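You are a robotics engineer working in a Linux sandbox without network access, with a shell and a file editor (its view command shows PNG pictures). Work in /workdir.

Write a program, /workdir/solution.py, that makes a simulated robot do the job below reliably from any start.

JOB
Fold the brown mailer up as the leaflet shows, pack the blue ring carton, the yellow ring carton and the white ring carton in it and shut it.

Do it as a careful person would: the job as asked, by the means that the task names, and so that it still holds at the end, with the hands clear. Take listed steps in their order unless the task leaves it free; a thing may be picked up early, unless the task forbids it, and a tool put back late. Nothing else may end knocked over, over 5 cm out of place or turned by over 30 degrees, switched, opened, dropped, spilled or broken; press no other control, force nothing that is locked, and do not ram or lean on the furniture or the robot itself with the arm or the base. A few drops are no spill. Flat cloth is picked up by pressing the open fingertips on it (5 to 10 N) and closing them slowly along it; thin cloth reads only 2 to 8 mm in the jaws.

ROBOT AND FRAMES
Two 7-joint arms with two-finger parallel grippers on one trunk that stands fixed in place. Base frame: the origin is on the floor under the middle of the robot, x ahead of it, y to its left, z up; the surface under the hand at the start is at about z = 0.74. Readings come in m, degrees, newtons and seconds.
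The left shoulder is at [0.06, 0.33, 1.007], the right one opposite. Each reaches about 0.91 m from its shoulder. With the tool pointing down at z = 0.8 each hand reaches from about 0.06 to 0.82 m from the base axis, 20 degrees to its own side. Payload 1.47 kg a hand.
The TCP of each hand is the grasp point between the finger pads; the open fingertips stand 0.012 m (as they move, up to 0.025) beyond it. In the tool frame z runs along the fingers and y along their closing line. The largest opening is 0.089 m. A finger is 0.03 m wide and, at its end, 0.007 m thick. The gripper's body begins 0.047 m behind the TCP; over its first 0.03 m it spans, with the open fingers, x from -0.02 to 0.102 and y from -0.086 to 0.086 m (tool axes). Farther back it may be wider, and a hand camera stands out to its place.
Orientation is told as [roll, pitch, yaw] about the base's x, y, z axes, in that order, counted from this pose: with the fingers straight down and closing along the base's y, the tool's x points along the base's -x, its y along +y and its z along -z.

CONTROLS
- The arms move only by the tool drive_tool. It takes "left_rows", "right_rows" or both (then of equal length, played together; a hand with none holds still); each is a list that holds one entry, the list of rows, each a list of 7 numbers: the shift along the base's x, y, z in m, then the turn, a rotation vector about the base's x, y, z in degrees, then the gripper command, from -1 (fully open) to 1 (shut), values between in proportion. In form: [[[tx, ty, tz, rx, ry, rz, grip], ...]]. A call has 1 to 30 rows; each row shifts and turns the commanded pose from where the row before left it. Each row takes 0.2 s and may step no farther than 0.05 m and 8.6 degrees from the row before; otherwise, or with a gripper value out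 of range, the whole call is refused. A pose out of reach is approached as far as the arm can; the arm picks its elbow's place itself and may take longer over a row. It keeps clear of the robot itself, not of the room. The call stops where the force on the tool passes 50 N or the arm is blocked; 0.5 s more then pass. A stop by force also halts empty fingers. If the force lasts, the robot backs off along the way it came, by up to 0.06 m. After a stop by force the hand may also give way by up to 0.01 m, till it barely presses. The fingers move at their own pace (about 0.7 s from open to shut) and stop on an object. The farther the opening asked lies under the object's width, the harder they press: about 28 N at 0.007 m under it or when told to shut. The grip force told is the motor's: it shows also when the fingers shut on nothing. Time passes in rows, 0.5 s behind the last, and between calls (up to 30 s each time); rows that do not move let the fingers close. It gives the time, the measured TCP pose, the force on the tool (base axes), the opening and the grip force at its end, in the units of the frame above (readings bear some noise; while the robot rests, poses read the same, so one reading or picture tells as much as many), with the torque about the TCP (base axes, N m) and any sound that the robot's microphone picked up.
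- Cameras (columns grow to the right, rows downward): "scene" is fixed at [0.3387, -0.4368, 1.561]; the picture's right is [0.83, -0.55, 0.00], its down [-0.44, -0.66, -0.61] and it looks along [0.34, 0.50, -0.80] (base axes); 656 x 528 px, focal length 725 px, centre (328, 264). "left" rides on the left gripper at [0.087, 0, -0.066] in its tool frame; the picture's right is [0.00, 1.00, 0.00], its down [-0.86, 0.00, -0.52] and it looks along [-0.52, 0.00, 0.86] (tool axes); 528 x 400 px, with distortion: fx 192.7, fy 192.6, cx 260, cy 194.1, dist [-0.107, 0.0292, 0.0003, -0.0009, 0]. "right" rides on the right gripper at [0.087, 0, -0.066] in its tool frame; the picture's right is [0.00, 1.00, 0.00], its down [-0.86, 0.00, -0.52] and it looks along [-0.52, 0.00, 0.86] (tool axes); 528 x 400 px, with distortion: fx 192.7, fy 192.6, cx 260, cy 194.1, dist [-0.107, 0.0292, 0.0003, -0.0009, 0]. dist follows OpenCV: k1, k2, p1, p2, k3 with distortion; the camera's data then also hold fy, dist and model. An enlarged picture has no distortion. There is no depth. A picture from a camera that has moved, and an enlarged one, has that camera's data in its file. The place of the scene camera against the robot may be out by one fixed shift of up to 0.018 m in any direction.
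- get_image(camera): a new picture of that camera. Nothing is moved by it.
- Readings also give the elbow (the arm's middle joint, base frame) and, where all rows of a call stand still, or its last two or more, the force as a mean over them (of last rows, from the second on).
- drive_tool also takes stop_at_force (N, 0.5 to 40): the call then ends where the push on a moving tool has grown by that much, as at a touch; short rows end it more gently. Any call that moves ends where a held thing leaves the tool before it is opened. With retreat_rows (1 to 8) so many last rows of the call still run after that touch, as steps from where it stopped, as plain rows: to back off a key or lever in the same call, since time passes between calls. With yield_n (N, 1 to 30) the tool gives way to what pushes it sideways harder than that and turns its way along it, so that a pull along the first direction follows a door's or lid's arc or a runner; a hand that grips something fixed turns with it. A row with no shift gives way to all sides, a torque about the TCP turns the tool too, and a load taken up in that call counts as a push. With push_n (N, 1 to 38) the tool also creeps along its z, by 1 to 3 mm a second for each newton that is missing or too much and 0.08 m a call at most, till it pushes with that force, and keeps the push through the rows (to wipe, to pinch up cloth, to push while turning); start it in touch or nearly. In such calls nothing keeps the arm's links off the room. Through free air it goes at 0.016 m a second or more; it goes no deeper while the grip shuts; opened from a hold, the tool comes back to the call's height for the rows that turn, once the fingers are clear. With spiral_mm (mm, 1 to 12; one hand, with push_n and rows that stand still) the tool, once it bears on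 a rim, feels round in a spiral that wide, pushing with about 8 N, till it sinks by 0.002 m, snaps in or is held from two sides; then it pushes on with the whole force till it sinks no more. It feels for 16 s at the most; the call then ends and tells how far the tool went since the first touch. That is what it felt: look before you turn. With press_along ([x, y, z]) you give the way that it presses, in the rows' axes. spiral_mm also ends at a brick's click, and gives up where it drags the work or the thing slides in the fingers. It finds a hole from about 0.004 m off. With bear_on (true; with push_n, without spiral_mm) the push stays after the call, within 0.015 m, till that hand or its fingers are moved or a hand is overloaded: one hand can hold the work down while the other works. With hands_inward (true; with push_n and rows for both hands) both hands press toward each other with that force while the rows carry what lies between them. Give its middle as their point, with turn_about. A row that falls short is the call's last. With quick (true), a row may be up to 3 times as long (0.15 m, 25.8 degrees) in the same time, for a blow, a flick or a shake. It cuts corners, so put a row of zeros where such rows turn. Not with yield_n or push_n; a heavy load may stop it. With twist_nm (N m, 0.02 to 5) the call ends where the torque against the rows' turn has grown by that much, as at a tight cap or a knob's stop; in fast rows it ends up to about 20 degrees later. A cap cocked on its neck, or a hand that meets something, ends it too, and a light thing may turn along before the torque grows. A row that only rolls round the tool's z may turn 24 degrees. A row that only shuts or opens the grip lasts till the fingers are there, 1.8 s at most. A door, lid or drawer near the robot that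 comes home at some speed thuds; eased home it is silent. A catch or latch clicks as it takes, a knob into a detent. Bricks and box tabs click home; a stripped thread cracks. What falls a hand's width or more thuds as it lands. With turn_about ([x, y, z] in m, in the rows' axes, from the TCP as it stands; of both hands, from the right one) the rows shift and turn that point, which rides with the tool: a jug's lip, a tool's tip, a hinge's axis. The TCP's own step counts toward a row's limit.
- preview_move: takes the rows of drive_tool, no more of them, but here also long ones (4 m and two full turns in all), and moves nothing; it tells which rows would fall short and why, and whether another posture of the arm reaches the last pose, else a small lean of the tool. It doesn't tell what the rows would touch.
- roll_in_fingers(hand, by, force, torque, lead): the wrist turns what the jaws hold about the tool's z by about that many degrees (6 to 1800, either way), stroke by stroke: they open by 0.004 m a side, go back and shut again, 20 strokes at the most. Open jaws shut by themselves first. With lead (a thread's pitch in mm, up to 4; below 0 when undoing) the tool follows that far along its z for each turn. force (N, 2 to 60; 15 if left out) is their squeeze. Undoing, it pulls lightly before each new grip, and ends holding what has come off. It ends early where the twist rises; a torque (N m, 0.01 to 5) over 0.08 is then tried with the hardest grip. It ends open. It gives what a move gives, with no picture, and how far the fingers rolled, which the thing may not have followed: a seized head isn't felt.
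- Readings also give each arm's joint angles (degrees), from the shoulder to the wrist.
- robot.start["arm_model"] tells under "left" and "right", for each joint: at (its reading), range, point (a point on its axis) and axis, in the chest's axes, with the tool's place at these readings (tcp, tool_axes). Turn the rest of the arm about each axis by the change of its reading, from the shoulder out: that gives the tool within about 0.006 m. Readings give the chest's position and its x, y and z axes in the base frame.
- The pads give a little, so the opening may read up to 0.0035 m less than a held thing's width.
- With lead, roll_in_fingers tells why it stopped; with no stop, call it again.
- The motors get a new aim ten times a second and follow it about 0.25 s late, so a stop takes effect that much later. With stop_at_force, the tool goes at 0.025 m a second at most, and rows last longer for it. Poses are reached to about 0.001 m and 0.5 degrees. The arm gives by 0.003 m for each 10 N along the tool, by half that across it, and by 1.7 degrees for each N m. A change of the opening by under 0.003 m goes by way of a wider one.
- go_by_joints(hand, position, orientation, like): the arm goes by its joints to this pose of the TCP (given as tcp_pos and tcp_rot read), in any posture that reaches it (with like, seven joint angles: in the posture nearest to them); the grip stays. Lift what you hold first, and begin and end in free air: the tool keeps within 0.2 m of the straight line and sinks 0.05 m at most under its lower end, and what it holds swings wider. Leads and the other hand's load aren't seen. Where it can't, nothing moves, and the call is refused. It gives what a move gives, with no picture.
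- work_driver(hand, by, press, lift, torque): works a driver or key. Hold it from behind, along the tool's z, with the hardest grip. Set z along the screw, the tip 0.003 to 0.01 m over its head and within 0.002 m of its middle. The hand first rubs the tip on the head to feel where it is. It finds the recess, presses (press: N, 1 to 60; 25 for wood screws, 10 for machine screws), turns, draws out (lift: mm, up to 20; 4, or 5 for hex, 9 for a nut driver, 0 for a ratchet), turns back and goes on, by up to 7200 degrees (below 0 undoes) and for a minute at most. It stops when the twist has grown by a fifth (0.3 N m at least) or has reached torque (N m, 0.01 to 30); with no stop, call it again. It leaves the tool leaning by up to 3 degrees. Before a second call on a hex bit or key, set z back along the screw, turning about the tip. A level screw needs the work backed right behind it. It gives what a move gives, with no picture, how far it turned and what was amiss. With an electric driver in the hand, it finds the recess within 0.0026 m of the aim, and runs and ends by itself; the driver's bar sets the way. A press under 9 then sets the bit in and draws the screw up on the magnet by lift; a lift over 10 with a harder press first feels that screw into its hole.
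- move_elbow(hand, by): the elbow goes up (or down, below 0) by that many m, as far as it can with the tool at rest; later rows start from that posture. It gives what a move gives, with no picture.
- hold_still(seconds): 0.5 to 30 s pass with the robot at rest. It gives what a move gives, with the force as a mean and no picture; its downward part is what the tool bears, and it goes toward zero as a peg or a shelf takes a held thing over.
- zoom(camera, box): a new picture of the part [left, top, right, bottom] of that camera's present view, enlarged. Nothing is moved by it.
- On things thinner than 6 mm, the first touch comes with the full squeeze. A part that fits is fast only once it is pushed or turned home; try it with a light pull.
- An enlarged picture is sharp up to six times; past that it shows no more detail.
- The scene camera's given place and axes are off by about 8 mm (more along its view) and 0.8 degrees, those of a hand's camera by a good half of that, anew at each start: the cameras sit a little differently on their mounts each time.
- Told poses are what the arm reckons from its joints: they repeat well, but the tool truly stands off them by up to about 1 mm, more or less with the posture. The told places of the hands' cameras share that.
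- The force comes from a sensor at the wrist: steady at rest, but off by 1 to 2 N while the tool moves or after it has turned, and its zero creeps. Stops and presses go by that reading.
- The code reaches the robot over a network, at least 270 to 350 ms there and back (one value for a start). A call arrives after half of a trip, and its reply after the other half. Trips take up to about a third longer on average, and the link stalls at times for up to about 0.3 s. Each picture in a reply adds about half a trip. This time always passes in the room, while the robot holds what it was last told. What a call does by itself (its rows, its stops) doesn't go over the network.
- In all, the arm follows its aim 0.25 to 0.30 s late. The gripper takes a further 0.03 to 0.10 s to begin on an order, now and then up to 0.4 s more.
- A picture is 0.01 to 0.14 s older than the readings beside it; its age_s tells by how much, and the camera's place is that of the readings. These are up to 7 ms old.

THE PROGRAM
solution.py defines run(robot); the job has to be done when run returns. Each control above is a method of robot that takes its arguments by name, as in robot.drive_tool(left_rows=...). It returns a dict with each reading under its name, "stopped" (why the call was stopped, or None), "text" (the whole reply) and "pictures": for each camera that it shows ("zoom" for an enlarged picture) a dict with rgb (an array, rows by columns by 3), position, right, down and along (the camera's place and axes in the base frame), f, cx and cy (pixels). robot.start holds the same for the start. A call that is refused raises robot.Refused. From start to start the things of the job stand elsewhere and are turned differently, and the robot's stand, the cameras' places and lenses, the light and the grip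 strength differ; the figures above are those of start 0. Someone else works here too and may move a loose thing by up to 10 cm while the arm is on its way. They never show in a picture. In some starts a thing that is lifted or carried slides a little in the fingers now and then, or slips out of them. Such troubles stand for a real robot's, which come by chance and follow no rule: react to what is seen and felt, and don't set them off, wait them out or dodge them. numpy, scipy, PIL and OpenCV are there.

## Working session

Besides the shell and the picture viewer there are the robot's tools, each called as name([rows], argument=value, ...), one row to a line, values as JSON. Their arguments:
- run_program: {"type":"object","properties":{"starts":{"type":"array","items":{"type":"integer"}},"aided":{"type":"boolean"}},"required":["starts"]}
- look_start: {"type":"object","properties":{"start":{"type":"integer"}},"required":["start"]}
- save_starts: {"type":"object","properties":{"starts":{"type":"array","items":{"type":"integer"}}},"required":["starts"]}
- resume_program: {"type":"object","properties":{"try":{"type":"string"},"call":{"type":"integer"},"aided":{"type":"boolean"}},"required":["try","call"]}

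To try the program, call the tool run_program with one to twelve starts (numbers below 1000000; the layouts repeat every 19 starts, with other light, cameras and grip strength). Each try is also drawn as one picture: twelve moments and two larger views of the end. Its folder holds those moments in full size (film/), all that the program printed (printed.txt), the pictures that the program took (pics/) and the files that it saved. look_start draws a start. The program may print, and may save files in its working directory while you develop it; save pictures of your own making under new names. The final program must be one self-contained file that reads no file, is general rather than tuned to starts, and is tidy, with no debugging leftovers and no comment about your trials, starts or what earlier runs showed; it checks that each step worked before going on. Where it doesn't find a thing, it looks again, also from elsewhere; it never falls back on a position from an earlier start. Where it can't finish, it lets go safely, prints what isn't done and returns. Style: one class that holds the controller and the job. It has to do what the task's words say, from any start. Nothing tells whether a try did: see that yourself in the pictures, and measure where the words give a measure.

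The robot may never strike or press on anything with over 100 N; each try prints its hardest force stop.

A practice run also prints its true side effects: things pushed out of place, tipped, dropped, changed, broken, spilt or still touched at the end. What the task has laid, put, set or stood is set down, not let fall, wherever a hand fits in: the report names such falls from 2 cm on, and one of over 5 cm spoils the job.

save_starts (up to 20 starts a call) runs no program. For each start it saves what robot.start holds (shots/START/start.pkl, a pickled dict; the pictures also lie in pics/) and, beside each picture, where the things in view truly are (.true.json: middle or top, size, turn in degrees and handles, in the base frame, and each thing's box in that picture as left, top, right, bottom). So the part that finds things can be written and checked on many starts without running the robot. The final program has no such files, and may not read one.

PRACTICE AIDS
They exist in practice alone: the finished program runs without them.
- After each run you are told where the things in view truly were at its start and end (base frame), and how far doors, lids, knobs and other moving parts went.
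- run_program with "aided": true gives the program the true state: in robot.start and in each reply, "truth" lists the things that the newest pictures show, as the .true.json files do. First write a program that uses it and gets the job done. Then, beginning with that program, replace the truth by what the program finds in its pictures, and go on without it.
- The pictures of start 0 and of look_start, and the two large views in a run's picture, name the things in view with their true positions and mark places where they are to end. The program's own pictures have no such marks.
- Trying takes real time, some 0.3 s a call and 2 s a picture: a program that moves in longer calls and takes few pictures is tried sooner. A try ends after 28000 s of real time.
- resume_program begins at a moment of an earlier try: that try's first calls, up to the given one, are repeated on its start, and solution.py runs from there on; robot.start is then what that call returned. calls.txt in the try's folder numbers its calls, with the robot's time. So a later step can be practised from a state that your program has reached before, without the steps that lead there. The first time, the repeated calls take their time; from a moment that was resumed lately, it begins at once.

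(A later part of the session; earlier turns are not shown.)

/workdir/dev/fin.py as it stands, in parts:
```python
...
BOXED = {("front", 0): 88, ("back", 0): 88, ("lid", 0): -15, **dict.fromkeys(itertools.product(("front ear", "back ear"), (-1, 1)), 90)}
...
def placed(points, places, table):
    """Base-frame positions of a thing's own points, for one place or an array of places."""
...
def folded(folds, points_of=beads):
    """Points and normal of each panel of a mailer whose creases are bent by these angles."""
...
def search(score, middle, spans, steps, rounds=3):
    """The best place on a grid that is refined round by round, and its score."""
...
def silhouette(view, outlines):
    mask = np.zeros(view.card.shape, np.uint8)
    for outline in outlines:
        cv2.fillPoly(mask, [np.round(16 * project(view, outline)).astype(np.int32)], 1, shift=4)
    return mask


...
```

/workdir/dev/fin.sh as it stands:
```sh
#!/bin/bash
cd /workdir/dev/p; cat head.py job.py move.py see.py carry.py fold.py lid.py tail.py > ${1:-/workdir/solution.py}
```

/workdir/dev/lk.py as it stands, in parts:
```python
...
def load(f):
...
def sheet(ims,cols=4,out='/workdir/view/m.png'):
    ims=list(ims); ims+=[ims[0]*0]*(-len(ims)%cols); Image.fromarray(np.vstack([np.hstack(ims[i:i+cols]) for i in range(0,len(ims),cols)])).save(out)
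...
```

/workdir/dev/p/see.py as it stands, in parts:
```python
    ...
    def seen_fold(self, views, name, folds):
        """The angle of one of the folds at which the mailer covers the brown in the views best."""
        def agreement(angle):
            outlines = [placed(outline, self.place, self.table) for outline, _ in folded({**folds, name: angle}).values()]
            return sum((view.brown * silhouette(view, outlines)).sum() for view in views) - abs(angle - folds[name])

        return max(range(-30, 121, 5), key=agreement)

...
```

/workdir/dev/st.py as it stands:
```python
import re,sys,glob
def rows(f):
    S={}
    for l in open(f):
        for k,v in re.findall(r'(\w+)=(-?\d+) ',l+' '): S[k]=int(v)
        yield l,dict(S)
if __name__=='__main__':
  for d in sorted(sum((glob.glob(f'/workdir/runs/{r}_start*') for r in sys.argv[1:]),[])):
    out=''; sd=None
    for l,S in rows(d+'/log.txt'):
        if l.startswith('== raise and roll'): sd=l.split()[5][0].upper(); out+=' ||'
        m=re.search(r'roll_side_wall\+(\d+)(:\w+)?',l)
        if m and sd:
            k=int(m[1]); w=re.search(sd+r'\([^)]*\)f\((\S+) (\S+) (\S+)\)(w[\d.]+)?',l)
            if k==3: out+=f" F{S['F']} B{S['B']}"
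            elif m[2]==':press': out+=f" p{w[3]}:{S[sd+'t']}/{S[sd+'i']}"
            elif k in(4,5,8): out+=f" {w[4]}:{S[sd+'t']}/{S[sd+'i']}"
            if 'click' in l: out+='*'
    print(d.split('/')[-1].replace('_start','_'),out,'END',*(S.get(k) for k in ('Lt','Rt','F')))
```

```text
truly, at the end (base frame, m): brown mailer right wall top middle [0.461, -0.081, 0.797], turned to 86.6 degrees (shut 90.0, open 0.0); brown mailer left wall top middle [0.47, 0.104, 0.797], turned to 83.7 degrees (shut 90.0, open 0.0); brown mailer right outer wall middle [0.461, -0.084, 0.769], turned to 89.5 degrees (shut 90.0, open 0.0); brown mailer left outer wall middle [0.471, 0.108, 0.769], turned to 89.5 degrees (shut 90.0, open 0.0); brown mailer right lid wing middle [0.461, -0.073, 0.774], turned to 89.4 degrees (shut 90.0, open 0.0); brown mailer right inner wall middle [0.461, -0.077, 0.77], turned to 92.7 degrees (shut 90.0, open 0.0); brown mailer left lid wing middle [0.47, 0.096, 0.774], turned to 89.5 degrees (shut 90.0, open 0.0); brown mailer left inner wall middle [0.47, 0.101, 0.77], turned to 95.5 degrees (shut 90.0, open 0.0); brown mailer lid middle [0.466, 0.012, 0.794], turned to 91.0 degrees (shut 90.0, open 0.0); brown mailer front wall middle [0.408, 0.015, 0.769], turned to 88.4 degrees (shut 90.0, open 0.0); brown mailer tuck flap middle [0.411, 0.015, 0.768], turned to 88.6 degrees (shut 90.0, open 0.0); brown mailer back wall middle [0.523, 0.009, 0.769], turned to 91.4 degrees (shut 90.0, open 0.0); steel flask middle [0.465, 0.455, 0.807], turned -90.0 degrees; leaflet middle [0.798, -0.059, 0.873], turned -87.0 degrees
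truly, parts that move: brown mailer right back ear turns from 90 (shut) to 0 (open) degrees: 0 at the start, -31.5 to 159.6 on the way, 89.5 at the end; brown mailer right lid wing turns from 90 (shut) to 0 (open) degrees: 0 at the start, -0.2 to 172 on the way, 89.4 at the end; brown mailer back wall turns from 90 (shut) to 0 (open) degrees: -0 at the start, -0.2 to 148.3 on the way, 91.4 at the end; brown mailer right outer wall turns from 90 (shut) to 0 (open) degrees: -0 at the start, -0 to 90.5 on the way, 89.5 at the end; brown mailer lid turns from 90 (shut) to 0 (open) degrees: -0 at the start, -41.1 to 91 on the way, 91 at the end; brown mailer right wall top turns from 90 (shut) to 0 (open) degrees: 0 at the start, 0 to 90.6 on the way, 86.6 at the end; brown mailer right inner wall turns from 90 (shut) to 0 (open) degrees: 0 at the start, 0 to 107.6 on the way, 92.7 at the end; brown mailer tuck flap turns from 90 (shut) to 0 (open) degrees: -0 at the start, -0.7 to 109.6 on the way, 88.6 at the end
Could not clear the yellow carton out of the way: stopped in row 8 (left hand): the held thing left the tool; the commanded pose is now the measured one
Could not clear the white carton out of the way: stopped in row 19 (right hand): the arm was blocked (forearm on something outside); the commanded pose is now the measured one
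While letting go: stopped in row 5 (right hand): the arm was blocked (forearm on something outside); the commanded pose is now the measured one
The mailer is packed and shut.

start 122: the program ran to its end; ended at 987 s after 449 calls; force stops 0; side effects: none; picture: runs/052_start122/film.png
truly, at the start (base frame, m): brown mailer middle [0.675, -0.036, 0.741], turned 52.0 degrees; blue ring carton middle [0.593, 0.309, 0.754], turned 45.0 degrees; brown mailer inside top [0.672, -0.033, 0.743], turned 52.0 degrees; yellow ring carton middle [0.771, 0.264, 0.754], turned 45.0 degrees; white ring carton middle [0.58, -0.287, 0.754], turned 145.0 degrees; brown mailer right lid wing middle [0.607, 0.152, 0.741], turned to 0.0 degrees (shut 90.0, open 0.0); brown mailer right back ear middle [0.682, 0.108, 0.741], turned to 0.0 degrees (shut 90.0, open 0.0); brown mailer tuck flap middle [0.48, 0.118, 0.741], turned to -0.0 degrees (shut 90.0, open 0.0); brown mailer lid middle [0.543, 0.069, 0.741], turned to -0.0 degrees (shut 90.0, open 0.0); brown mailer left inner wall middle [0.56, -0.181, 0.741], turned to 0.0 degrees (shut 90.0, open 0.0); brown mailer back wall middle [0.608, 0.017, 0.741], turned to -0.0 degrees (shut 90.0, open 0.0); brown mailer left back ear middle [0.536, -0.076, 0.741], turned to 0.0 degrees (shut 90.0, open 0.0); brown mailer right inner wall middle [0.79, 0.109, 0.741], turned to 0.0 degrees (shut 90.0, open 0.0); brown mailer right wall top middle [0.771, 0.085, 0.741], turned to 0.0 degrees (shut 90.0, open 0.0); brown mailer left wall top middle [0.579, -0.157, 0.741], turned to 0.0 degrees (shut 90.0, open 0.0); brown mailer right outer wall middle [0.752, 0.061, 0.741], turned to -0.0 degrees (shut 90.0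, open 0.0)
truly, at the end (base frame, m): brown mailer right wall top middle [0.561, -0.088, 0.797], turned to 89.0 degrees (shut 90.0, open 0.0); brown mailer left wall top middle [0.565, 0.097, 0.797], turned to 88.2 degrees (shut 90.0, open 0.0); brown mailer right outer wall middle [0.56, -0.091, 0.769], turned to 89.5 degrees (shut 90.0, open 0.0); brown mailer right lid wing middle [0.561, -0.08, 0.774], turned to 89.1 degrees (shut 90.0, open 0.0); brown mailer right inner wall middle [0.561, -0.084, 0.77], turned to 90.3 degrees (shut 90.0, open 0.0); brown mailer left outer wall middle [0.565, 0.101, 0.769], turned to 89.5 degrees (shut 90.0, open 0.0); brown mailer left lid wing middle [0.565, 0.089, 0.774], turned to 90.1 degrees (shut 90.0, open 0.0); brown mailer left inner wall middle [0.565, 0.093, 0.77], turned to 91.0 degrees (shut 90.0, open 0.0); brown mailer lid middle [0.563, 0.005, 0.794], turned to 91.0 degrees (shut 90.0, open 0.0); brown mailer front wall middle [0.505, 0.006, 0.769], turned to 89.0 degrees (shut 90.0, open 0.0); brown mailer tuck flap middle [0.508, 0.006, 0.768], turned to 88.5 degrees (shut 90.0, open 0.0); brown mailer back wall middle [0.62, 0.003, 0.769], turned to 91.4 degrees (shut 90.0, open 0.0); steel flask middle [0.715, 0.505, 0.807], turned -90.0 degrees
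truly, parts that move: brown mailer right lid wing turns from 90 (shut) to 0 (open) degrees: 0 at the start, -0.2 to 171.1 on the way, 89.1 at the end; brown mailer right back ear turns from 90 (shut) to 0 (open) degrees: 0 at the start, -17.9 to 157.4 on the way, 89.5 at the end; brown mailer tuck flap turns from 90 (shut) to 0 (open) degrees: -0 at the start, -0.3 to 111 on the way, 88.5 at the end; brown mailer lid turns from 90 (shut) to 0 (open) degrees: -0 at the start, -32.7 to 91 on the way, 91 at the end; brown mailer left inner wall turns from 90 (shut) to 0 (open) degrees: 0 at the start, 0 to 109.4 on the way, 91 at the end; brown mailer back wall turns from 90 (shut) to 0 (open) degrees: -0 at the start, -0.2 to 143.3 on the way, 91.4 at the end; brown mailer left back ear turns from 90 (shut) to 0 (open) degrees: 0 at the start, -6 to 156 on the way, 89.5 at the end; brown mailer right inner wall turns from 90 (shut) to 0 (open) degrees: 0 at the start, 0 to 108.3 on the way, 90.3 at the end
The mailer is packed and shut.
```

```bash
cd /workdir/runs; awk '/== clear the yellow/{f=1} /== raise the back/{exit} f{print}' 052_start106/log.txt | grep -E 'y\(|carton|TROUBLE|==' | cut -c1-150 | tail -12; grep -E ' y\(' 052_start106/log.txt | tail -2 | cut -c1-150; echo; awk '/== clear the white/{f=1} /== raise the back/{exit} f{print}' 052_start115/log.txt | grep -v '^  fit' | cut -c1-130 | head -20
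```

```text
32 pick+7:grip t78 L(-73 388 11)f(0 0 -1)w38.0 y(756 250 757 111 0) 
33 park+8 t82 L(-139 259 51)f(-1 0 -1)w29.6 y(726 183 754 112 0)  <in row 12 (left hand): the held thing left the tool; the commanded pose is now the>
TROUBLE stopped in row 12 (left hand): the held thing left the tool; the commanded pose is now the measured one
  carton yellow (727 185 -67) (38, 60, 28) 0.93 err(0.5 1.7 1.3)
  carton yellow (726 184 -67) (38, 60, 28) 0.88 err(0.3 1.1 1.3)
55 pick+7:grip t126 L(-55 318 11)f(0 0 -1)w38.0 y(726 183 757 114 0) 
56 park+8 t132 L(-391 285 51)f(-1 2 0)w29.6 y(450 265 754 90 0)  <in row 24 (left hand): the held thing left the tool; the commanded pose is now the>
TROUBLE stopped in row 24 (left hand): the held thing left the tool; the commanded pose is now the measured one
== clear the white carton out of the way 66
  carton white (739 -363 -55) (38, 60, 28) 0.70 err(0.2 1.9 0.0)
  carton white (450 -379 -90) (38, 60, 28) 0.72 err(0.7 1.3 0.0)
== look at the blank again 78
56 park+8 t132 L(-391 285 51)f(-1 2 0)w29.6 y(450 265 754 90 0)  <in row 24 (left hand): the held thing left the tool; the commanded pose is now the>
221 lift_side_wall+5:travel t491 L(-264 -2 27)f(0 0 2)w60.5 M(1 1 2)-1/0 y(453 267 754 90 0)  <in row 11 (left hand): the force on the tool changed by

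== clear the white carton out of the way 44
45 approach+4:travel t102 R(244 24 155)f(0 0 0)w30.0 
47 approach+4:travel t108 R(365 103 155)f(0 0 0) 
48 approach+4:travel t111 R(365 103 102)f(0 0 0) 
  carton white (405 -335 -5) (38, 60, 28) 0.92 err(-0.2 3.0 -1.0)
50 pick+2:travel t114 R(365 103 102)f(0 0 0)w64.0 
51 pick+3 t120 R(365 103 12)f(0 0 0)w64.0 
52 pick+7:grip t122 R(365 103 12)f(0 0 0)w38.0 w(403 -335 756 -5 0) 
53 park+8 t127 R(381 10 49)f(0 0 0)w38.0 w(299 -320 792 88 1)  <in row 19 (right hand): the arm was blocked (forearm on something 
TROUBLE stopped in row 19 (right hand): the arm was blocked (forearm on something outside); the commanded pose is now the measured
56 park+8 t131 R(381 5 50)f(0 0 -1)w38.0 w(294 -319 793 90 1)  <in row 5 (right hand): the arm was blocked (forearm on something o
57 <lambda>+0:let_go t132 L(-192 -67 156)f(0 1 0)w30.5 R(380 5 50)f(0 -1 -1)w38.0 
58 <lambda>+0:let_go t134 L(-192 -67 156)f(0 1 0)w30.5 R(381 6 51)f(0 0 0)w58.5 w(294 -319 754 88 0) 
59 <lambda>+0:let_go t135 L(-191 -67 156)f(0 1 0)w30.5 R(382 6 85)f(0 0 0)w58.5 
60 inspect+2:travel t137 R(245 26 154)f(0 0 0)w58.5 
62 inspect+2:travel t141 L(-190 -66 155)f(0 1 0)w30.5 R(244 24 155)f(-1 0 0)w58.5 
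65 approach+4:travel t144 R(244 24 155)f(-1 0 0)w58.5 
67 approach+4:travel t148 R(369 8 154)f(-1 0 0) 
68 approach+4:travel t152 R(369 8 102)f(0 0 0) 
  carton white (294 -316 -92) (38, 60, 28) 0.80 err(-0.1 2.8 0.3)
```

```bash
cd /workdir/runs && python ../dev/st.py 052 | cut -c1-210; awk '/== raise and roll the left/{f=1} /TROUBLE the outer/{exit} f{print}' 052_start112/log.txt | grep -E 'square_walls\+(6|8|13|18|19)|roll_side|seat_side|lift_side_wall\+[678]|hold_side_wall\+[25]|fold|==' | cut -c1-150
```

```text
052_105  || F91 B89 w20.9:88/76 w20.3:87/78 w9.3:73/107 || F91 B89 w21.2:89/74 w20.9:89/75 w9.3:73/108 END 88 89 89
052_106  || END None None 74
052_107  || F89 B89 w9.1:70/110 w9.1:81/100* || F89 B88 w19.9:86/79 w19.9:86/79 w19.9:86/79 w9.1:73/107 END 90 90 89
052_108  || F88 B88 w18.0:81/87 w18.0:81/88 w9.7:73/107 || F86 B88 w22.3:94/67 w22.3:93/68 w9.4:69/111 END 85 89 89
052_109  || F91 B90 w20.9:87/77 w19.6:85/80 w9.2:73/108 || F89 B88 w22.4:95/66 w22.4:94/68 w9.2:71/109 END 90 90 89
052_110  || F87 B87 w20.3:92/71 w20.3:92/72 w9.4:71/109 || F87 B87 w19.1:82/84 w9.7:70/110 END 88 89 89
052_111  || F91 B90 w21.2:88/76 w19.6:83/83 w9.2:71/109 || F89 B88 w23.2:97/63 w23.2:97/63 w14.8:73/99 w9.2:75/105 END 89 90 89
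052_112  || F89 B81 w9.7:65/114 w9.2:64/116 || F88 B83 w14.9:73/99 w9.2:69/111 F88 B85 w33.5:30/91 w33.5:28/93 w34.0:36/84 w33.5:43/77 w30.0:52/70 w30.0:56/68 w30.0:56/68 F88 B87 w33.2:53/69 w33.2:54/68 w30.0:5
052_113  || F87 B89 w21.3:89/74 w19.9:86/79 w9.1:73/107 || F87 B89 w21.3:90/73 w21.3:90/73 w9.1:74/106 END 89 89 89
052_114  || F90 B89 w22.4:95/66 w22.4:95/66 w21.6:92/70 w9.2:71/109 || F90 B88 w21.6:91/72 w21.3:90/73 w9.2:70/111 END 89 89 90
052_115  || F88 B83 w12.7:70/105 w9.2:70/110 || F88 B84 w19.2:84/82 w18.7:82/84 w9.2:73/108 END 84 87 88
052_122  || F88 B88 w17.1:79/90 w9.6:71/109 || F89 B88 w21.2:87/77 w19.1:81/86 w9.3:72/108 END 89 90 89
== raise and roll the left side wall 173
183 lift_side_wall+6 t399 R(58 -57 29)f(0 0 0)w2.7 M(2 -1 13)1/7 Ro=7 
184 lift_side_wall+7 t401 L(-250 -3 8)f(-3 1 0)w59.7 M(3 -1 13)1/7 
185 lift_side_wall+8 t405 L(-140 -3 84)f(-1 0 0)w59.9 R(56 -56 25)f(2 -1 4)w2.7 M(2 0 1)1/0 Lfe=89 Lbe=86 Lo=83 Lt=7 Li=6 Ro=1 
191 square_walls+6:shift t424 L(-91 4 16)f(0 -2 16)w2.7 F=91 B=72 Lfe=90 Lbe=90 
194 square_walls+8:grip t429 L(-90 4 6)f(-2 -4 23)w3.2 R(55 -57 22)f(0 0 0)w30.0 M(2 -1 2)-0/0 
200 square_walls+13 t442 L(-91 4 7)f(1 4 0)w3.2 R(11 0 5)f(0 -2 27)w7.6 M(1 1 1)-0/0 F=91 Lbe=89 Lo=30 
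211 square_walls+18:press t468 R(92 2 3)f(1 -2 17)w10.5 M(1 1 3)-0/1 
212 square_walls+18:press t470 R(92 2 3)f(2 -2 21)w10.5 
213 square_walls+19:pinch t476 R(91 3 3)f(1 -2 21)w3.5 Rfe=93 Rbe=93 
  fold ('front', 0) 90 true 88.7
220 roll_side_wall+3 t494 L(-83 -3 58)f(-1 0 3)w60.8 R(91 3 3)f(1 -1 20)w3.5 M(1 1 1)-0/0 Lfe=90 Lbe=91 Lo=90 Lt=49 Li=34 
221 roll_side_wall+4 t500 L(-92 -4 14)f(2 0 0)w9.7 R(91 3 3)f(1 -2 20)w3.5 M(1 1 1)1/0 Lbe=90 Lt=65 Li=114 
222 roll_side_wall+5:grip t501 L(-92 -4 15)f(2 0 2)w9.2 R(91 3 3)f(0 -1 20)w3.5 Lt=64 Li=116 
223 seat_side_wall+4:grip t503 L(-93 -4 14)f(1 0 0)w12.4 R(91 3 3)f(0 -1 20)w3.5 M(1 1 2)1/0 Lt=61 Li=117 
224 seat_side_wall+6 t505 L(-92 26 24)f(2 0 0)w10.0 R(91 3 3)f(0 -1 20)w3.5 M(1 2 1)-0/0 Lt=59 Li=120 
225 seat_side_wall+7:press t508 L(-91 26 16)f(1 -1 24)w10.0 R(91 3 3)f(0 0 19)w3.5 B=82 Lt=66 Li=113 
226 seat_side_wall+8 t509 L(-92 26 22)f(3 0 -2)w10.5 R(91 3 3)f(0 -1 20)w3.2 M(1 1 3)-0/1 Lt=65 Li=114 
227 seat_side_wall+6 t512 L(-92 27 24)f(2 -1 0)w9.2 R(90 3 3)f(-1 0 20)w3.5 M(0 1 1)1/0 Lt=60 Li=119 
228 seat_side_wall+7:press t514 L(-92 27 16)f(0 0 26)w10.0 R(90 3 3)f(-1 0 19)w3.5 Lt=72 Li=108 
229 seat_side_wall+8 t516 L(-92 26 22)f(2 0 -2)w9.7 R(90 3 3)f(-1 0 20)w3.5 M(0 1 3)1/1 Lt=69 Li=111 
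230 seat_side_wall+6 t518 L(-93 26 24)f(1 0 0)w9.2 R(90 3 3)f(-1 -1 20)w3.5 M(0 1 1)1/0 Lt=63 Li=117 
231 seat_side_wall+7:press t521 L(-92 26 15)f(-1 0 29)w10.0 R(90 3 3)f(-1 1 19)w3.5 B=83 Lt=80 Li=99  [click, click]
232 seat_side_wall+7:press t522 L(-93 26 14)f(-1 -2 32)w9.7 R(90 3 3)f(-2 1 19)w3.5 Lt=85 Li=95 
233 seat_side_wall+7:press t524 L(-93 26 14)f(0 -1 31)w9.7 R(90 3 3)f(-1 1 19)w3.5 Lo=90 
234 seat_side_wall+8 t526 L(-92 25 22)f(3 0 -3)w10.0 R(90 3 3)f(-1 0 20)w3.2 M(0 1 4)1/1 Lt=84 
235 seat_side_wall+11:grip t528 R(90 3 3)f(-2 0 18)w11.9 M(-2 2 4)1/2 Rfe=87 Rbe=87 
236 seat_side_wall+12:press t530 L(-93 27 15)f(-6 0 27)w10.0 R(90 3 3)f(-2 1 17)w12.4 M(-2 2 1)1/0 Lt=85 Ro=0 
237 seat_side_wall+12:press t532 L(-94 27 15)f(-1 1 27)w10.0 R(90 3 3)f(-2 1 18)w12.4 Li=94 
238 seat_side_wall+13 t535 L(-92 -4 25)f(0 0 0)w29.7 R(90 3 3)f(-2 0 19)w12.4 F=88 
239 seat_side_wall+14:let_go t536 L(-92 -5 26)f(0 0 0)w29.7 R(90 3 4)f(1 0 1)w11.9 M(-1 1 1)1/0 
240 seat_side_wall+14:let_go t537 L(-92 -5 26)f(0 0 0)w29.7 R(90 3 4)f(0 0 0)w30.0 Rfe=85 Rbe=81 
241 seat_side_wall+14:let_go t539 L(-92 -5 85)f(0 -1 0)w29.7 R(89 3 85)f(0 0 0)w30.0 
  fold ('outer', -1) 90 true 89.5
  fold ('inner', -1) 90 true 94.6
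== click the left wall's tabs home 244
== raise and roll the right side wall 244
247 hold_side_wall+2 t549 L(-92 -3 26)f(0 0 0)w9.7 M(1 -1 2)-1/0 Li=96 
248 hold_side_wall+5:shift t550 L(-92 -3 25)f(0 0 1)w9.7 
251 lift_side_wall+6 t558 L(-95 -3 27)f(0 0 0)w9.7 M(0 -1 14)-1/6 
252 lift_side_wall+7 t559 R(250 -2 8)f(4 0 0)w59.1 M(-3 -1 12)-1/6 Ro=3 Rt=1 
253 lift_side_wall+8 t563 L(-92 -4 25)f(-1 0 1)w9.7 R(139 -3 83)f(0 0 0)w59.9 M(1 -2 3)0/1 Rfe=89 Rbe=89 Ro=86 Rt=7 Ri=6 
254 roll_side_wall+3 t566 R(82 -3 55)f(1 1 2)w60.8 M(1 -1 1)0/0 Rfe=90 Rbe=90 Ro=90 Rt=73 Ri=12 
255 roll_side_wall+4 t571 R(91 -2 17)f(1 0 7)w14.9 M(0 -1 1)0/0 Ro=89 Ri=99 
256 roll_side_wall+5:grip t573 R(93 -1 17)f(4 -1 9)w9.2 Ro=90 Rt=69 Ri=111 
257 seat_side_wall+4:grip t575 R(92 -2 13)f(2 0 1)w11.9 Ri=109 
258 seat_side_wall+6 t577 R(91 26 25)f(2 -5 6)w11.6 M(0 5 2)2/0 
259 seat_side_wall+7:press t580 R(91 28 17)f(2 -2 24)w11.6 M(0 4 2)2/0 Ri=108 
260 seat_side_wall+7:press t581 R(91 28 16)f(3 -5 29)w11.6 
261 seat_side_wall+8 t583 R(93 26 21)f(2 -3 0)w11.6 M(2 4 4)1/1 Lo=90 
262 seat_side_wall+6 t585 R(92 27 24)f(2 -3 4)w10.8 M(0 0 1)0/0 B=85 
263 seat_side_wall+7:press t588 R(92 29 16)f(2 -2 27)w10.8 M(0 0 2)0/0 
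264 seat_side_wall+7:press t589 R(92 29 16)f(4 -4 30)w10.8 
265 seat_side_wall+8 t591 R(93 28 22)f(2 -1 -2)w10.8 M(1 1 4)0/1 
266 seat_side_wall+6 t593 R(92 28 24)f(2 -2 1)w10.8 M(0 0 2)0/0 
267 seat_side_wall+7:press t596 R(92 29 16)f(4 -2 30)w10.8 
268 seat_side_wall+7:press t597 R(92 29 16)f(2 -1 32)w10.8 
269 seat_side_wall+8 t599 R(93 28 22)f(2 -1 -2)w10.8 M(1 0 4)0/1 
270 seat_side_wall+11:grip t600 L(-92 -3 24)f(0 0 0)w11.9 M(1 1 5)0/2 Lt=83 
271 seat_side_wall+12:press t603 R(92 29 16)f(2 -3 28)w10.8 M(0 0 2)0/0 Lo=90 
272 seat_side_wall+13 t606 R(92 -3 24)f(-1 0 1)w30.0 M(1 -11 1)-7/0 Li=97 Ro=88 Rt=67 Ri=92 
273 seat_side_wall+14:let_go t607 L(-91 -3 25)f(1 -1 0)w12.7 R(92 -2 25)f(0 0 0)w30.0 M(2 -10 2)-6/0 Ri=90 
274 seat_side_wall+14:let_go t608 L(-91 -3 25)f(0 0 0)w29.7 R(92 -3 25)f(0 0 1)w30.0 M(4 -11 1)-6/0 Lt=82 Rbe=89 Ri=87 
275 seat_side_wall+14:let_go t610 L(-91 -4 84)f(0 0 0)w29.7 R(92 -3 84)f(0 0 -1)w30.0 M(18 -20 27)-1/15 Rfe=89 Ro=84 Rt=58 Ri=76 
  fold ('outer', 1) 50 true 51.6
  fold ('inner', 1) 20 true 63.6
```

```bash
cd /workdir/dev && cat > sq2.py <<'EOF'
import sys,glob,re
from st import rows
for d in sorted(sum((glob.glob(f'/workdir/runs/{r}_start*') for r in sys.argv[1:]),[])):
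    out=''
    for l,S in rows(d+'/log.txt'):
        m=re.search(r'^(\d+) square_walls\+(\d+)',l)
        if m and int(m[2]) in (4,5,6,8,13,19):
            w=re.search(r'L\((\S+) (\S+) (\S+)\)f\((\S+) (\S+) (\S+)\)(w[\d.]+)?',l); k=int(m[2])
            if k==4: out+=f" F{S['F']}B{S['B']}"
            elif k==5: out+=f" {w[7]}"
            elif k==19: out+=f" => F{S['F']}B{S['B']}"
            elif w: out+=f" |{int(m[1])-n} y{w[2]}z{w[3]} {w[6]}N B{S['B']}"
            n=int(m[1])
    print(d.split('start')[-1],out)
EOF
python sq2.py 042 043 052
```

```text
76  F90B68 w3.1 |1 y4z6 12N B92 |1 y4z6 11N B92 |5 y4z8 0N B90 => F72B90 F89B75 w3.1 |1 y5z12 26N B90 |3 y5z9 37N B92 |6 y6z9 -6N B92 => F88B88
77  F90B68 w3.2 |1 y5z11 23N B86 |2 y5z6 22N B92 |5 y5z7 0N B92 => F88B88
78  F90B68 w3.2 |1 y5z13 24N B86 |4 y5z6 30N B92 |5 y6z7 0N B91 => F88B88
79  F90B68 w3.2 |1 y7z14 24N B84 |4 y7z6 29N B92 |8 y8z9 -1N B89 => F89B89
80  F90B68 w3.2 |1 y5z13 22N B85 |2 y5z6 22N B92 |5 y6z7 0N B92 => F89B89
81  F90B68 w3.2 |1 y3z6 11N B92 |1 y3z5 10N B92 |8 y4z7 0N B90 => F87B89
82  F90B66 w3.2 |1 y7z17 30N B79 |4 y6z6 27N B92 |5 y6z6 0N B92 => F88B88
83  F90B68 w2.9 |1 y6z16 29N B82 |3 y6z6 28N B92 |5 y6z7 0N B92 => F88B88
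84  F90B67 w3.1 |1 y5z16 24N B82 |3 y6z6 24N B92 |5 y6z7 0N B91 => F86B86
85  F90B67 w3.1 |1 y6z16 30N B82 |4 y6z6 31N B92 |5 y6z7 0N B92 => F88B87
86  F90B68 w3.1 |1 y7z18 31N B81 |4 y6z7 33N B92 |7 y7z7 -1N B92 => F88B88
87  F90B68 w3.1 |1 y3z6 9N B92 |1 y3z6 9N B92 |5 y4z7 0N B90 => F87B90
101  F89B65 w3.2 |1 y5z13 26N B82 |4 y5z5 23N B91 |8 y5z5 0N B91 => F86B85
103 
104  F89B67 w3.2 |1 y7z13 19N B84 |2 y7z5 20N B92 |8 y7z8 -1N B89 => F87B86
88  F90B67 w3.2 |1 y7z18 30N B79 |4 y6z6 30N B92 |5 y6z7 -6N B92 => F88B88
89  F90B67 w3.2 |1 y6z12 18N B83 |2 y6z5 17N B90 |8 y6z6 0N B90 => F89B87
90  F90B68 w3.1 |1 y7z25 1N B73 F90B73 w3.1 |1 y7z20 31N B82 |4 y7z10 35N B92 |6 y7z10 -1N B92 => F88B89
91  F90B69 w3.3 |1 y4z5 8N B90 |8 y3z5 -3N B90 => F89B88
92  F89B69 w3.2 |1 y6z13 30N B83 |3 y6z5 28N B92 |8 y6z6 0N B92 => F89B89
93  F90B69 w3.3 |1 y8z17 29N B81 |4 y7z6 30N B92 |5 y8z8 0N B90 => F88B88
94  F90B68 w3.1 |1 y5z14 24N B84 |3 y6z6 25N B92 |5 y6z7 0N B92 => F89B89
105  F90B68 w3.2 |1 y4z17 16N B77 |6 y4z5 19N B90 |11 y4z5 0N B90 => F91B89
106 
107  F89B67 w3.1 |1 y6z22 22N B75 |3 y6z6 21N B92 |6 y6z7 0N B91 => F89B89
108  F89B69 w3.2 |1 y7z27 31N B72 |6 y6z8 28N B91 |8 y6z7 0N B92 => F88B88
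109  F90B67 w3.2 |1 y3z16 15N B79 |6 y5z5 26N B91 |10 y6z4 0N B91 => F91B90
110  F90B66 w3.1 |1 y7z25 28N B71 |5 y7z5 24N B92 |5 y7z6 0N B92 => F87B87
111  F89B68 w3.2 |1 y5z17 20N B79 |3 y5z5 18N B91 |11 y5z5 0N B91 => F91B90
112  F90B67 w3.2 |1 y4z16 16N B72 |3 y4z6 23N B84 |6 y4z7 0N B84 => F89B81
113  F89B67 w3.2 |1 y3z12 5N B88 |6 y4z7 0N B90 => F87B89
114  F90B68 w3.2 |1 y4z18 21N B75 |4 y4z5 27N B91 |10 y4z4 0N B91 => F90B89
115  F89B68 w3.2 |1 y4z11 5N B85 |6 y4z6 -4N B86 => F88B83
122  F90B66 w2.9 |1 y7z29 31N B68 |6 y6z8 28N B90 |8 y7z7 0N B92 => F88B88
```

```bash
cd /workdir/dev && cat lk.py | head -30
```

```text
"""load saved looks"""
import sys,pickle,glob,subprocess; sys.path.insert(0,'/workdir/dev')
subprocess.run(['/workdir/dev/fin.sh','/workdir/dev/fin.py'])
from fin import *
from PIL import Image
def load(f):
    d=pickle.load(open(f,'rb')); s=Packer.__new__(Packer); s.__dict__.update(d['state']); s.reading=d['reading']; s.load=None
    s.place=None if s.place is None else np.array(s.place); s.aim={h:np.array(v) for h,v in s.aim.items()}; s.camera_error={h:np.array(v) for h,v in s.camera_error.items()}
    s.cartons={c:SimpleNamespace(place=np.array(p),size=z) for c,(p,z) in s.cartons.items()}
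    if 'cast' not in d['state']: s.cast={h:colour_cast({'rgb':cv2.imdecode(p['rgb'],1)}) for h,p in pickle.load(open(f[:-7]+'002.pkl','rb'))['pics'].items()}
    V=[]
    for h,p in d['pics'].items():
        p['rgb']=cv2.imdecode(p['rgb'],1); v=s.view_of(h,p); v.raw=p['rgb']; V.append(v)
    s.T=d['T']; s.where=d['where']; s.name=f.split('runs/')[-1].replace('_start','_').replace('/look','/')[:-4]
    return s,V
def tp(s,n):
    m=s.T.get(n if n=='brown mailer' else n+' ring carton'); return m and np.array([m['centre'][0]*1000,m['centre'][1]*1000,wrap(m['yaw']+90)])
def F(run,n,call): return f'/workdir/runs/{run:03d}_start{n}/look{call:03d}.pkl'
def sheet(ims,cols=4,out='/workdir/view/m.png'):
    ims=list(ims); ims+=[ims[0]*0]*(-len(ims)%cols); Image.fromarray(np.vstack([np.hstack(ims[i:i+cols]) for i in range(0,len(ims),cols)])).save(out)
def crop(v,pt,r=90,size=300,tag='',im=None):
    u=project(v,np.array(pt,float)); k=size/2/r; im=cv2.warpAffine(v.raw if im is None else im,np.float32([[k,0,size/2-k*u[0]],[0,k,size/2-k*u[1]]]),(size,size),flags=cv2.INTER_CUBIC); cv2.putText(im,tag,(3,14),0,.45,(255,255,0)); return im
fm=lambda v,d=0:'('+' '.join(f'{x:.{d}f}' for x in v)+')'
```

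```bash
cd /workdir/dev && cat > tb.py <<'EOF'
from lk import *
from st import rows
import re
ims=[]
for d in sorted(sum((glob.glob(f'/workdir/runs/{r}_start*') for r in sys.argv[1:]),[])):
    prev=None
    for l,S in rows(d+'/log.txt'):
        if "fold ('front'" in l and 'make_first' in prev:
            n=int(prev.split()[0])+1; s,V=load(f'{d}/look{n:03d}.pkl'); folds={**s.folds,**BOXED}
            def agr(b,l):
                o=[placed(o,s.place,s.table) for o,_ in folded({**folds,('back',0):b,('lid',0):l}).values()]
                return sum((v.brown*silhouette(v,o)).sum() for v in V)
            b1=max(range(66,100),key=lambda b:agr(b,-15))
            b2=max(itertools.product(range(72,98,2),range(-24,-5,3)),key=lambda x:agr(*x))
            print(s.name,'true',S['F'],S['B'],S['lid'],'seen',b1,b2,s.seen_fold(V,('back',0),folds))
            if len(ims)<2: ims.append(V[0].raw)
        prev=l
sheet(ims,2)
EOF
OMP_NUM_THREADS=1 python tb.py 042 043 052
```

```text
042_76/190 true 72 90 -13 seen 84 (84, -15) 85
042_76/241 true 88 88 -16 seen 78 (78, -18) 80
042_77/206 true 88 88 -15 seen 71 (72, -15) 75
042_78/171 true 88 88 -13 seen 79 (78, -12) 80
042_79/172 true 89 89 -14 seen 75 (74, -12) 75
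042_80/181 true 89 89 -16 seen 82 (82, -15) 80
042_81/218 true 87 89 -12 seen 82 (84, -24) 85
042_82/231 true 88 88 -12 seen 79 (80, -18) 75
042_83/186 true 88 88 -14 seen 77 (78, -18) 75
042_84/280 true 86 86 -12 seen 68 (74, -21) 70
042_85/210 true 88 87 -13 seen 72 (72, -12) 75
042_86/207 true 88 88 -15 seen 76 (76, -18) 80
042_87/194 true 87 90 -14 seen 85 (86, -18) 85
043_101/227 true 86 85 -12 seen 72 (72, -15) 70
043_104/224 true 87 86 -13 seen 82 (82, -15) 80
043_88/208 true 88 88 -14 seen 77 (78, -18) 75
043_89/184 true 89 87 -13 seen 77 (78, -21) 75
043_90/246 true 88 89 -16 seen 67 (72, -12) 70
043_91/200 true 89 88 -15 seen 83 (84, -24) 85
043_92/182 true 89 89 -16 seen 78 (78, -18) 75
043_93/197 true 88 88 -13 seen 67 (74, -18) 70
043_94/203 true 89 89 -15 seen 80 (80, -12) 80
052_105/207 true 91 89 -15 seen 81 (82, -21) 80
052_107/198 true 89 89 -12 seen 78 (78, -12) 80
052_108/191 true 88 88 -14 seen 74 (74, -12) 75
052_109/208 true 91 90 -17 seen 78 (78, -12) 80
052_110/222 true 87 87 -14 seen 68 (72, -24) 65
052_111/187 true 91 90 -13 seen 83 (82, -24) 80
052_112/216 true 89 81 -13 seen 69 (74, -9) 75
052_113/201 true 87 89 -13 seen 86 (88, -24) 85
052_114/225 true 90 89 -16 seen 81 (82, -18) 80
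052_115/232 true 88 83 -15 seen 77 (78, -18) 75
052_122/220 true 88 88 -14 seen 76 (74, -9) 75
```

```bash
cd /workdir/dev && cat > se.py <<'EOF'
import sys,glob,re
from st import rows
for d in sorted(sum((glob.glob(f'/workdir/runs/{r}_start*') for r in sys.argv[1:]),[])):
    out=''; sd=None
    for l,S in rows(d+'/log.txt'):
        if l.startswith('== raise and roll'): sd=l.split()[5][0].upper(); out+=' ||'
        if l.startswith('TROUBLE') and sd=='R': break
        m=re.search(r'^\d+ (roll|seat)_side_wall\+(\d+)',l)
        if m and sd:
            k=m[1][0]+m[2]
            if k=='s4': out+=f" B{S['B']} {S[sd+'t']}"
            if k=='s8': out+=f" p{S[sd+'t']}"
            if k=='s13': out+=f" ={S[sd+'t']} B{S['B']}"
            if 'click' in l: out+=f' *{k}'
    print(d.split('start')[-1],out)
EOF
python se.py 042 043 052
```

```text
76  || B88 76 *s6 p91 =90 B88 || B88 76 *s6 p91 =91 B88
77  || B88 76 *s6 p91 =91 B88 || B88 77 *s6 p90 =91 B88
78  || B88 77 *s6 p89 =90 B88 || B88 77 *s6 p91 =91 B88
79  || B89 77 *s6 p90 =90 B89 || B88 77 *s6 p90 =90 B88
80  || B89 78 *s6 p89 =90 B89 || B88 76 *s6 p90 =90 B88
81  || B89 77 *s6 p91 =91 B89 || B89 77 *s6 p90 =91 B89
82  || B88 79 *s6 p91 =91 B88 || B88 77 *s6 p90 =90 B88
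83  || B88 78 *s6 p92 =90 B88 || B88 80 *s4 p89 =90 B88
84  || B86 76 *s6 p89 =91 B86 || B86 77 *s6 p89 =91 B86
85  || B87 77 *s6 p90 =91 B87 || B87 77 *s6 p90 =90 B87
86  || B88 78 *s6 p91 =91 B88 || B88 77 *s6 p88 =90 B88
87  || B90 76 *s6 p90 =90 B90 || B90 77 *s6 p91 =91 B90
101  || B85 76 *s6 p87 =89 B85 || B85 75 *s6 p88 =89 B85
103 
104  || B86 77 *s6 p90 =91 B86 || B86 76 *s6 p90 =91 B86
88  || B88 78 *s6 p90 =91 B88 || B88 78 *s6 p90 =91 B88
89  || B87 76 *s6 p90 =90 B87 || B87 78 *s6 p90 =91 B87
90  || B89 81 *s4 p90 =90 B89 || B89 76 *s6 p89 =91 B89
91  || B88 77 *s6 p89 =90 B88 || B88 77 *s6 p87 =90 B88
92  || B89 77 *s6 p88 =92 B89 || B89 76 *s6 p90 =90 B89
93  || B88 79 *s7 p90 =92 B88 || B87 77 *s6 p89 =91 B87
94  || B89 76 *s6 p90 =91 B89 || B89 77 *s6 p90 =91 B87
105  || B89 77 *s6 p91 =90 B89 || B89 77 *s6 p90 =91 B89
106  ||
107  || *r5 B89 81 p90 =92 B89 || B88 77 *s6 p88 =92 B88
108  || B88 78 *s6 p84 =85 B88 || B88 76 *s6 p90 =91 B88
109  || B90 78 *s6 p91 =91 B90 || B88 76 *s6 p89 =90 B88
110  || B87 76 *s6 p89 =90 B87 || B87 77 *s6 p90 =91 B87
111  || B90 77 *s6 p89 =92 B90 || B88 78 *s6 p90 =90 B88
112  || B81 61 p65 p69 *s7 p84 =85 B83 || B83 69 p69 p69 p69 =67 B85
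113  || B89 77 *s6 p91 =90 B89 || B89 77 *s6 p90 =91 B89
114  || B89 77 *s6 p90 =92 B89 || B88 77 *s6 p92 =92 B88
115  || B83 70 p70 *s7 p85 =88 B84 || B84 74 *s6 p88 =89 B84
122  || B88 80 *s6 p90 =90 B88 || B88 77 *s6 p90 =91 B88
```

```bash
cd /workdir/dev && cat > sq3.py <<'EOF'
import sys,glob,re,numpy as np
from st import rows
R=[]
for d in sorted(sum((glob.glob(f'/workdir/runs/{r}_start*') for r in sys.argv[1:]),[])):
    M=None; got={}
    for l,S in rows(d+'/log.txt'):
        m=re.search(r'M\((\S+) (\S+) (\S+)\)(\S+)/(\d+)',l)
        if m: M=m.groups()
        m=re.search(r'^(\d+) square_walls\+(\d+)',l)
        if m and int(m[2]) not in got:
            w=re.search(r'L\((\S+) (\S+) (\S+)\)f\((\S+) (\S+) (\S+)\)(w[\d.]+)?',l)
            got[int(m[2])]=(w,S,M)
    if 6 in got:
        w4=got[4][0]; w5,S5,M5=got[5]; w6,S6,M6=got[6]
        slip=int(w5[3])-int(w6[3])-.88*(S6['B']-S5['B'])
        R.append((slip,f"{d.split('start')[-1]:>3} slip{slip:.0f} M{' '.join(M5)} L{w5[1]},{w5[2]},{w5[3]} {w4[7]} {w5[7]} {w6[7]} e{S5['Lfe']}/{S5['Lbe']} F{w6[6]} Bmax{got[10][1]['B']}"))
for r in sorted(R): print(r[1])
EOF
python sq3.py 042 043 052
```

```text
122 slip-1 M1 1 1 -1 0 L-92,6,30 w2.9 w2.9 w3.5 e89/90 F31 Bmax90
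113 slip1 M3 1 1 0 0 L-92,6,31 w3.2 w3.2 w3.5 e87/87 F5 Bmax92
110 slip1 M0 2 1 -1 0 L-93,6,30 w3.1 w3.1 w3.1 e89/88 F28 Bmax92
 84 slip1 M2 2 1 -0 0 L-93,6,30 w3.1 w3.1 w3.1 e88/88 F24 Bmax92
107 slip1 M0 1 2 -0 0 L-92,6,30 w3.1 w3.1 w3.1 e90/90 F22 Bmax92
108 slip1 M0 2 1 -0 0 L-92,6,31 w3.2 w3.2 w3.6 e90/89 F31 Bmax91
 86 slip2 M1 0 1 0 0 L-92,6,31 w3.1 w3.1 w3.1 e89/89 F31 Bmax92
 90 slip2 M0 2 2 -0 0 L-92,6,31 w3.1 w3.1 w3.1 e90/90 F1 Bmax92
 85 slip2 M2 2 1 -0 0 L-92,7,31 w3.1 w3.1 w3.1 e89/89 F30 Bmax92
 79 slip2 M0 0 1 1 0 L-92,6,30 w3.2 w3.2 w3.2 e90/90 F24 Bmax92
 80 slip2 M1 2 1 -0 0 L-93,6,30 w3.2 w3.2 w3.2 e88/88 F22 Bmax92
101 slip2 M1 2 1 0 0 L-92,6,30 w3.2 w3.2 w3.2 e89/89 F26 Bmax91
 78 slip2 M1 1 1 0 0 L-92,5,31 w3.2 w3.2 w3.2 e89/89 F24 Bmax92
 88 slip2 M0 1 1 0 0 L-92,5,31 w3.2 w3.2 w3.2 e89/90 F30 Bmax92
 93 slip2 M2 3 1 -0 0 L-93,7,30 w3.3 w3.3 w3.6 e89/89 F29 Bmax92
 82 slip3 M2 3 1 -1 0 L-92,6,31 w3.2 w3.2 w3.2 e88/88 F30 Bmax92
 83 slip3 M0 1 1 0 0 L-93,6,31 w2.9 w2.9 w3.1 e90/90 F29 Bmax92
 76 slip3 M1 1 1 -0 0 L-93,6,30 w3.1 w3.1 w3.7 e88/88 F12 Bmax92
 94 slip3 M0 1 1 0 0 L-93,6,31 w3.1 w3.1 w3.1 e90/90 F24 Bmax92
104 slip3 M2 1 1 -0 0 L-92,6,31 w3.2 w3.2 w3.2 e88/88 F19 Bmax92
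111 slip3 M-1 0 1 0 0 L-92,6,30 w3.2 w3.2 w3.2 e91/91 F20 Bmax91
109 slip3 M1 2 1 0 0 L-93,6,30 w3.2 w3.2 w3.2 e89/89 F15 Bmax91
 81 slip4 M1 2 1 -0 0 L-92,6,31 w3.2 w3.2 w3.2 e88/88 F11 Bmax92
 77 slip4 M0 2 1 -0 0 L-93,6,31 w3.2 w3.2 w3.2 e89/89 F23 Bmax92
 92 slip5 M1 2 1 -0 0 L-92,6,30 w3.2 w3.2 w3.2 e90/90 F30 Bmax92
 87 slip5 M1 3 1 -0 0 L-93,6,32 w3.1 w3.1 w3.1 e88/88 F9 Bmax92
 89 slip5 M1 3 1 0 0 L-92,6,31 w3.2 w3.2 w3.2 e90/90 F18 Bmax90
115 slip5 M0 1 1 0 0 L-93,6,31 w3.2 w3.2 w3.2 e89/89 F5 Bmax86
105 slip5 M0 0 1 0 0 L-93,6,30 w3.2 w3.2 w3.2 e90/90 F16 Bmax90
114 slip7 M0 2 1 -0 0 L-92,6,31 w3.2 w3.2 w3.2 e90/90 F21 Bmax91
 91 slip8 M-2 0 1 -0 0 L-93,6,31 w3.3 w3.3 w3.3 e91/92 F8 Bmax90
112 slip11 M1 1 1 1 0 L-93,6,31 w3.2 w3.2 w2.7 e89/89 F16 Bmax84
```

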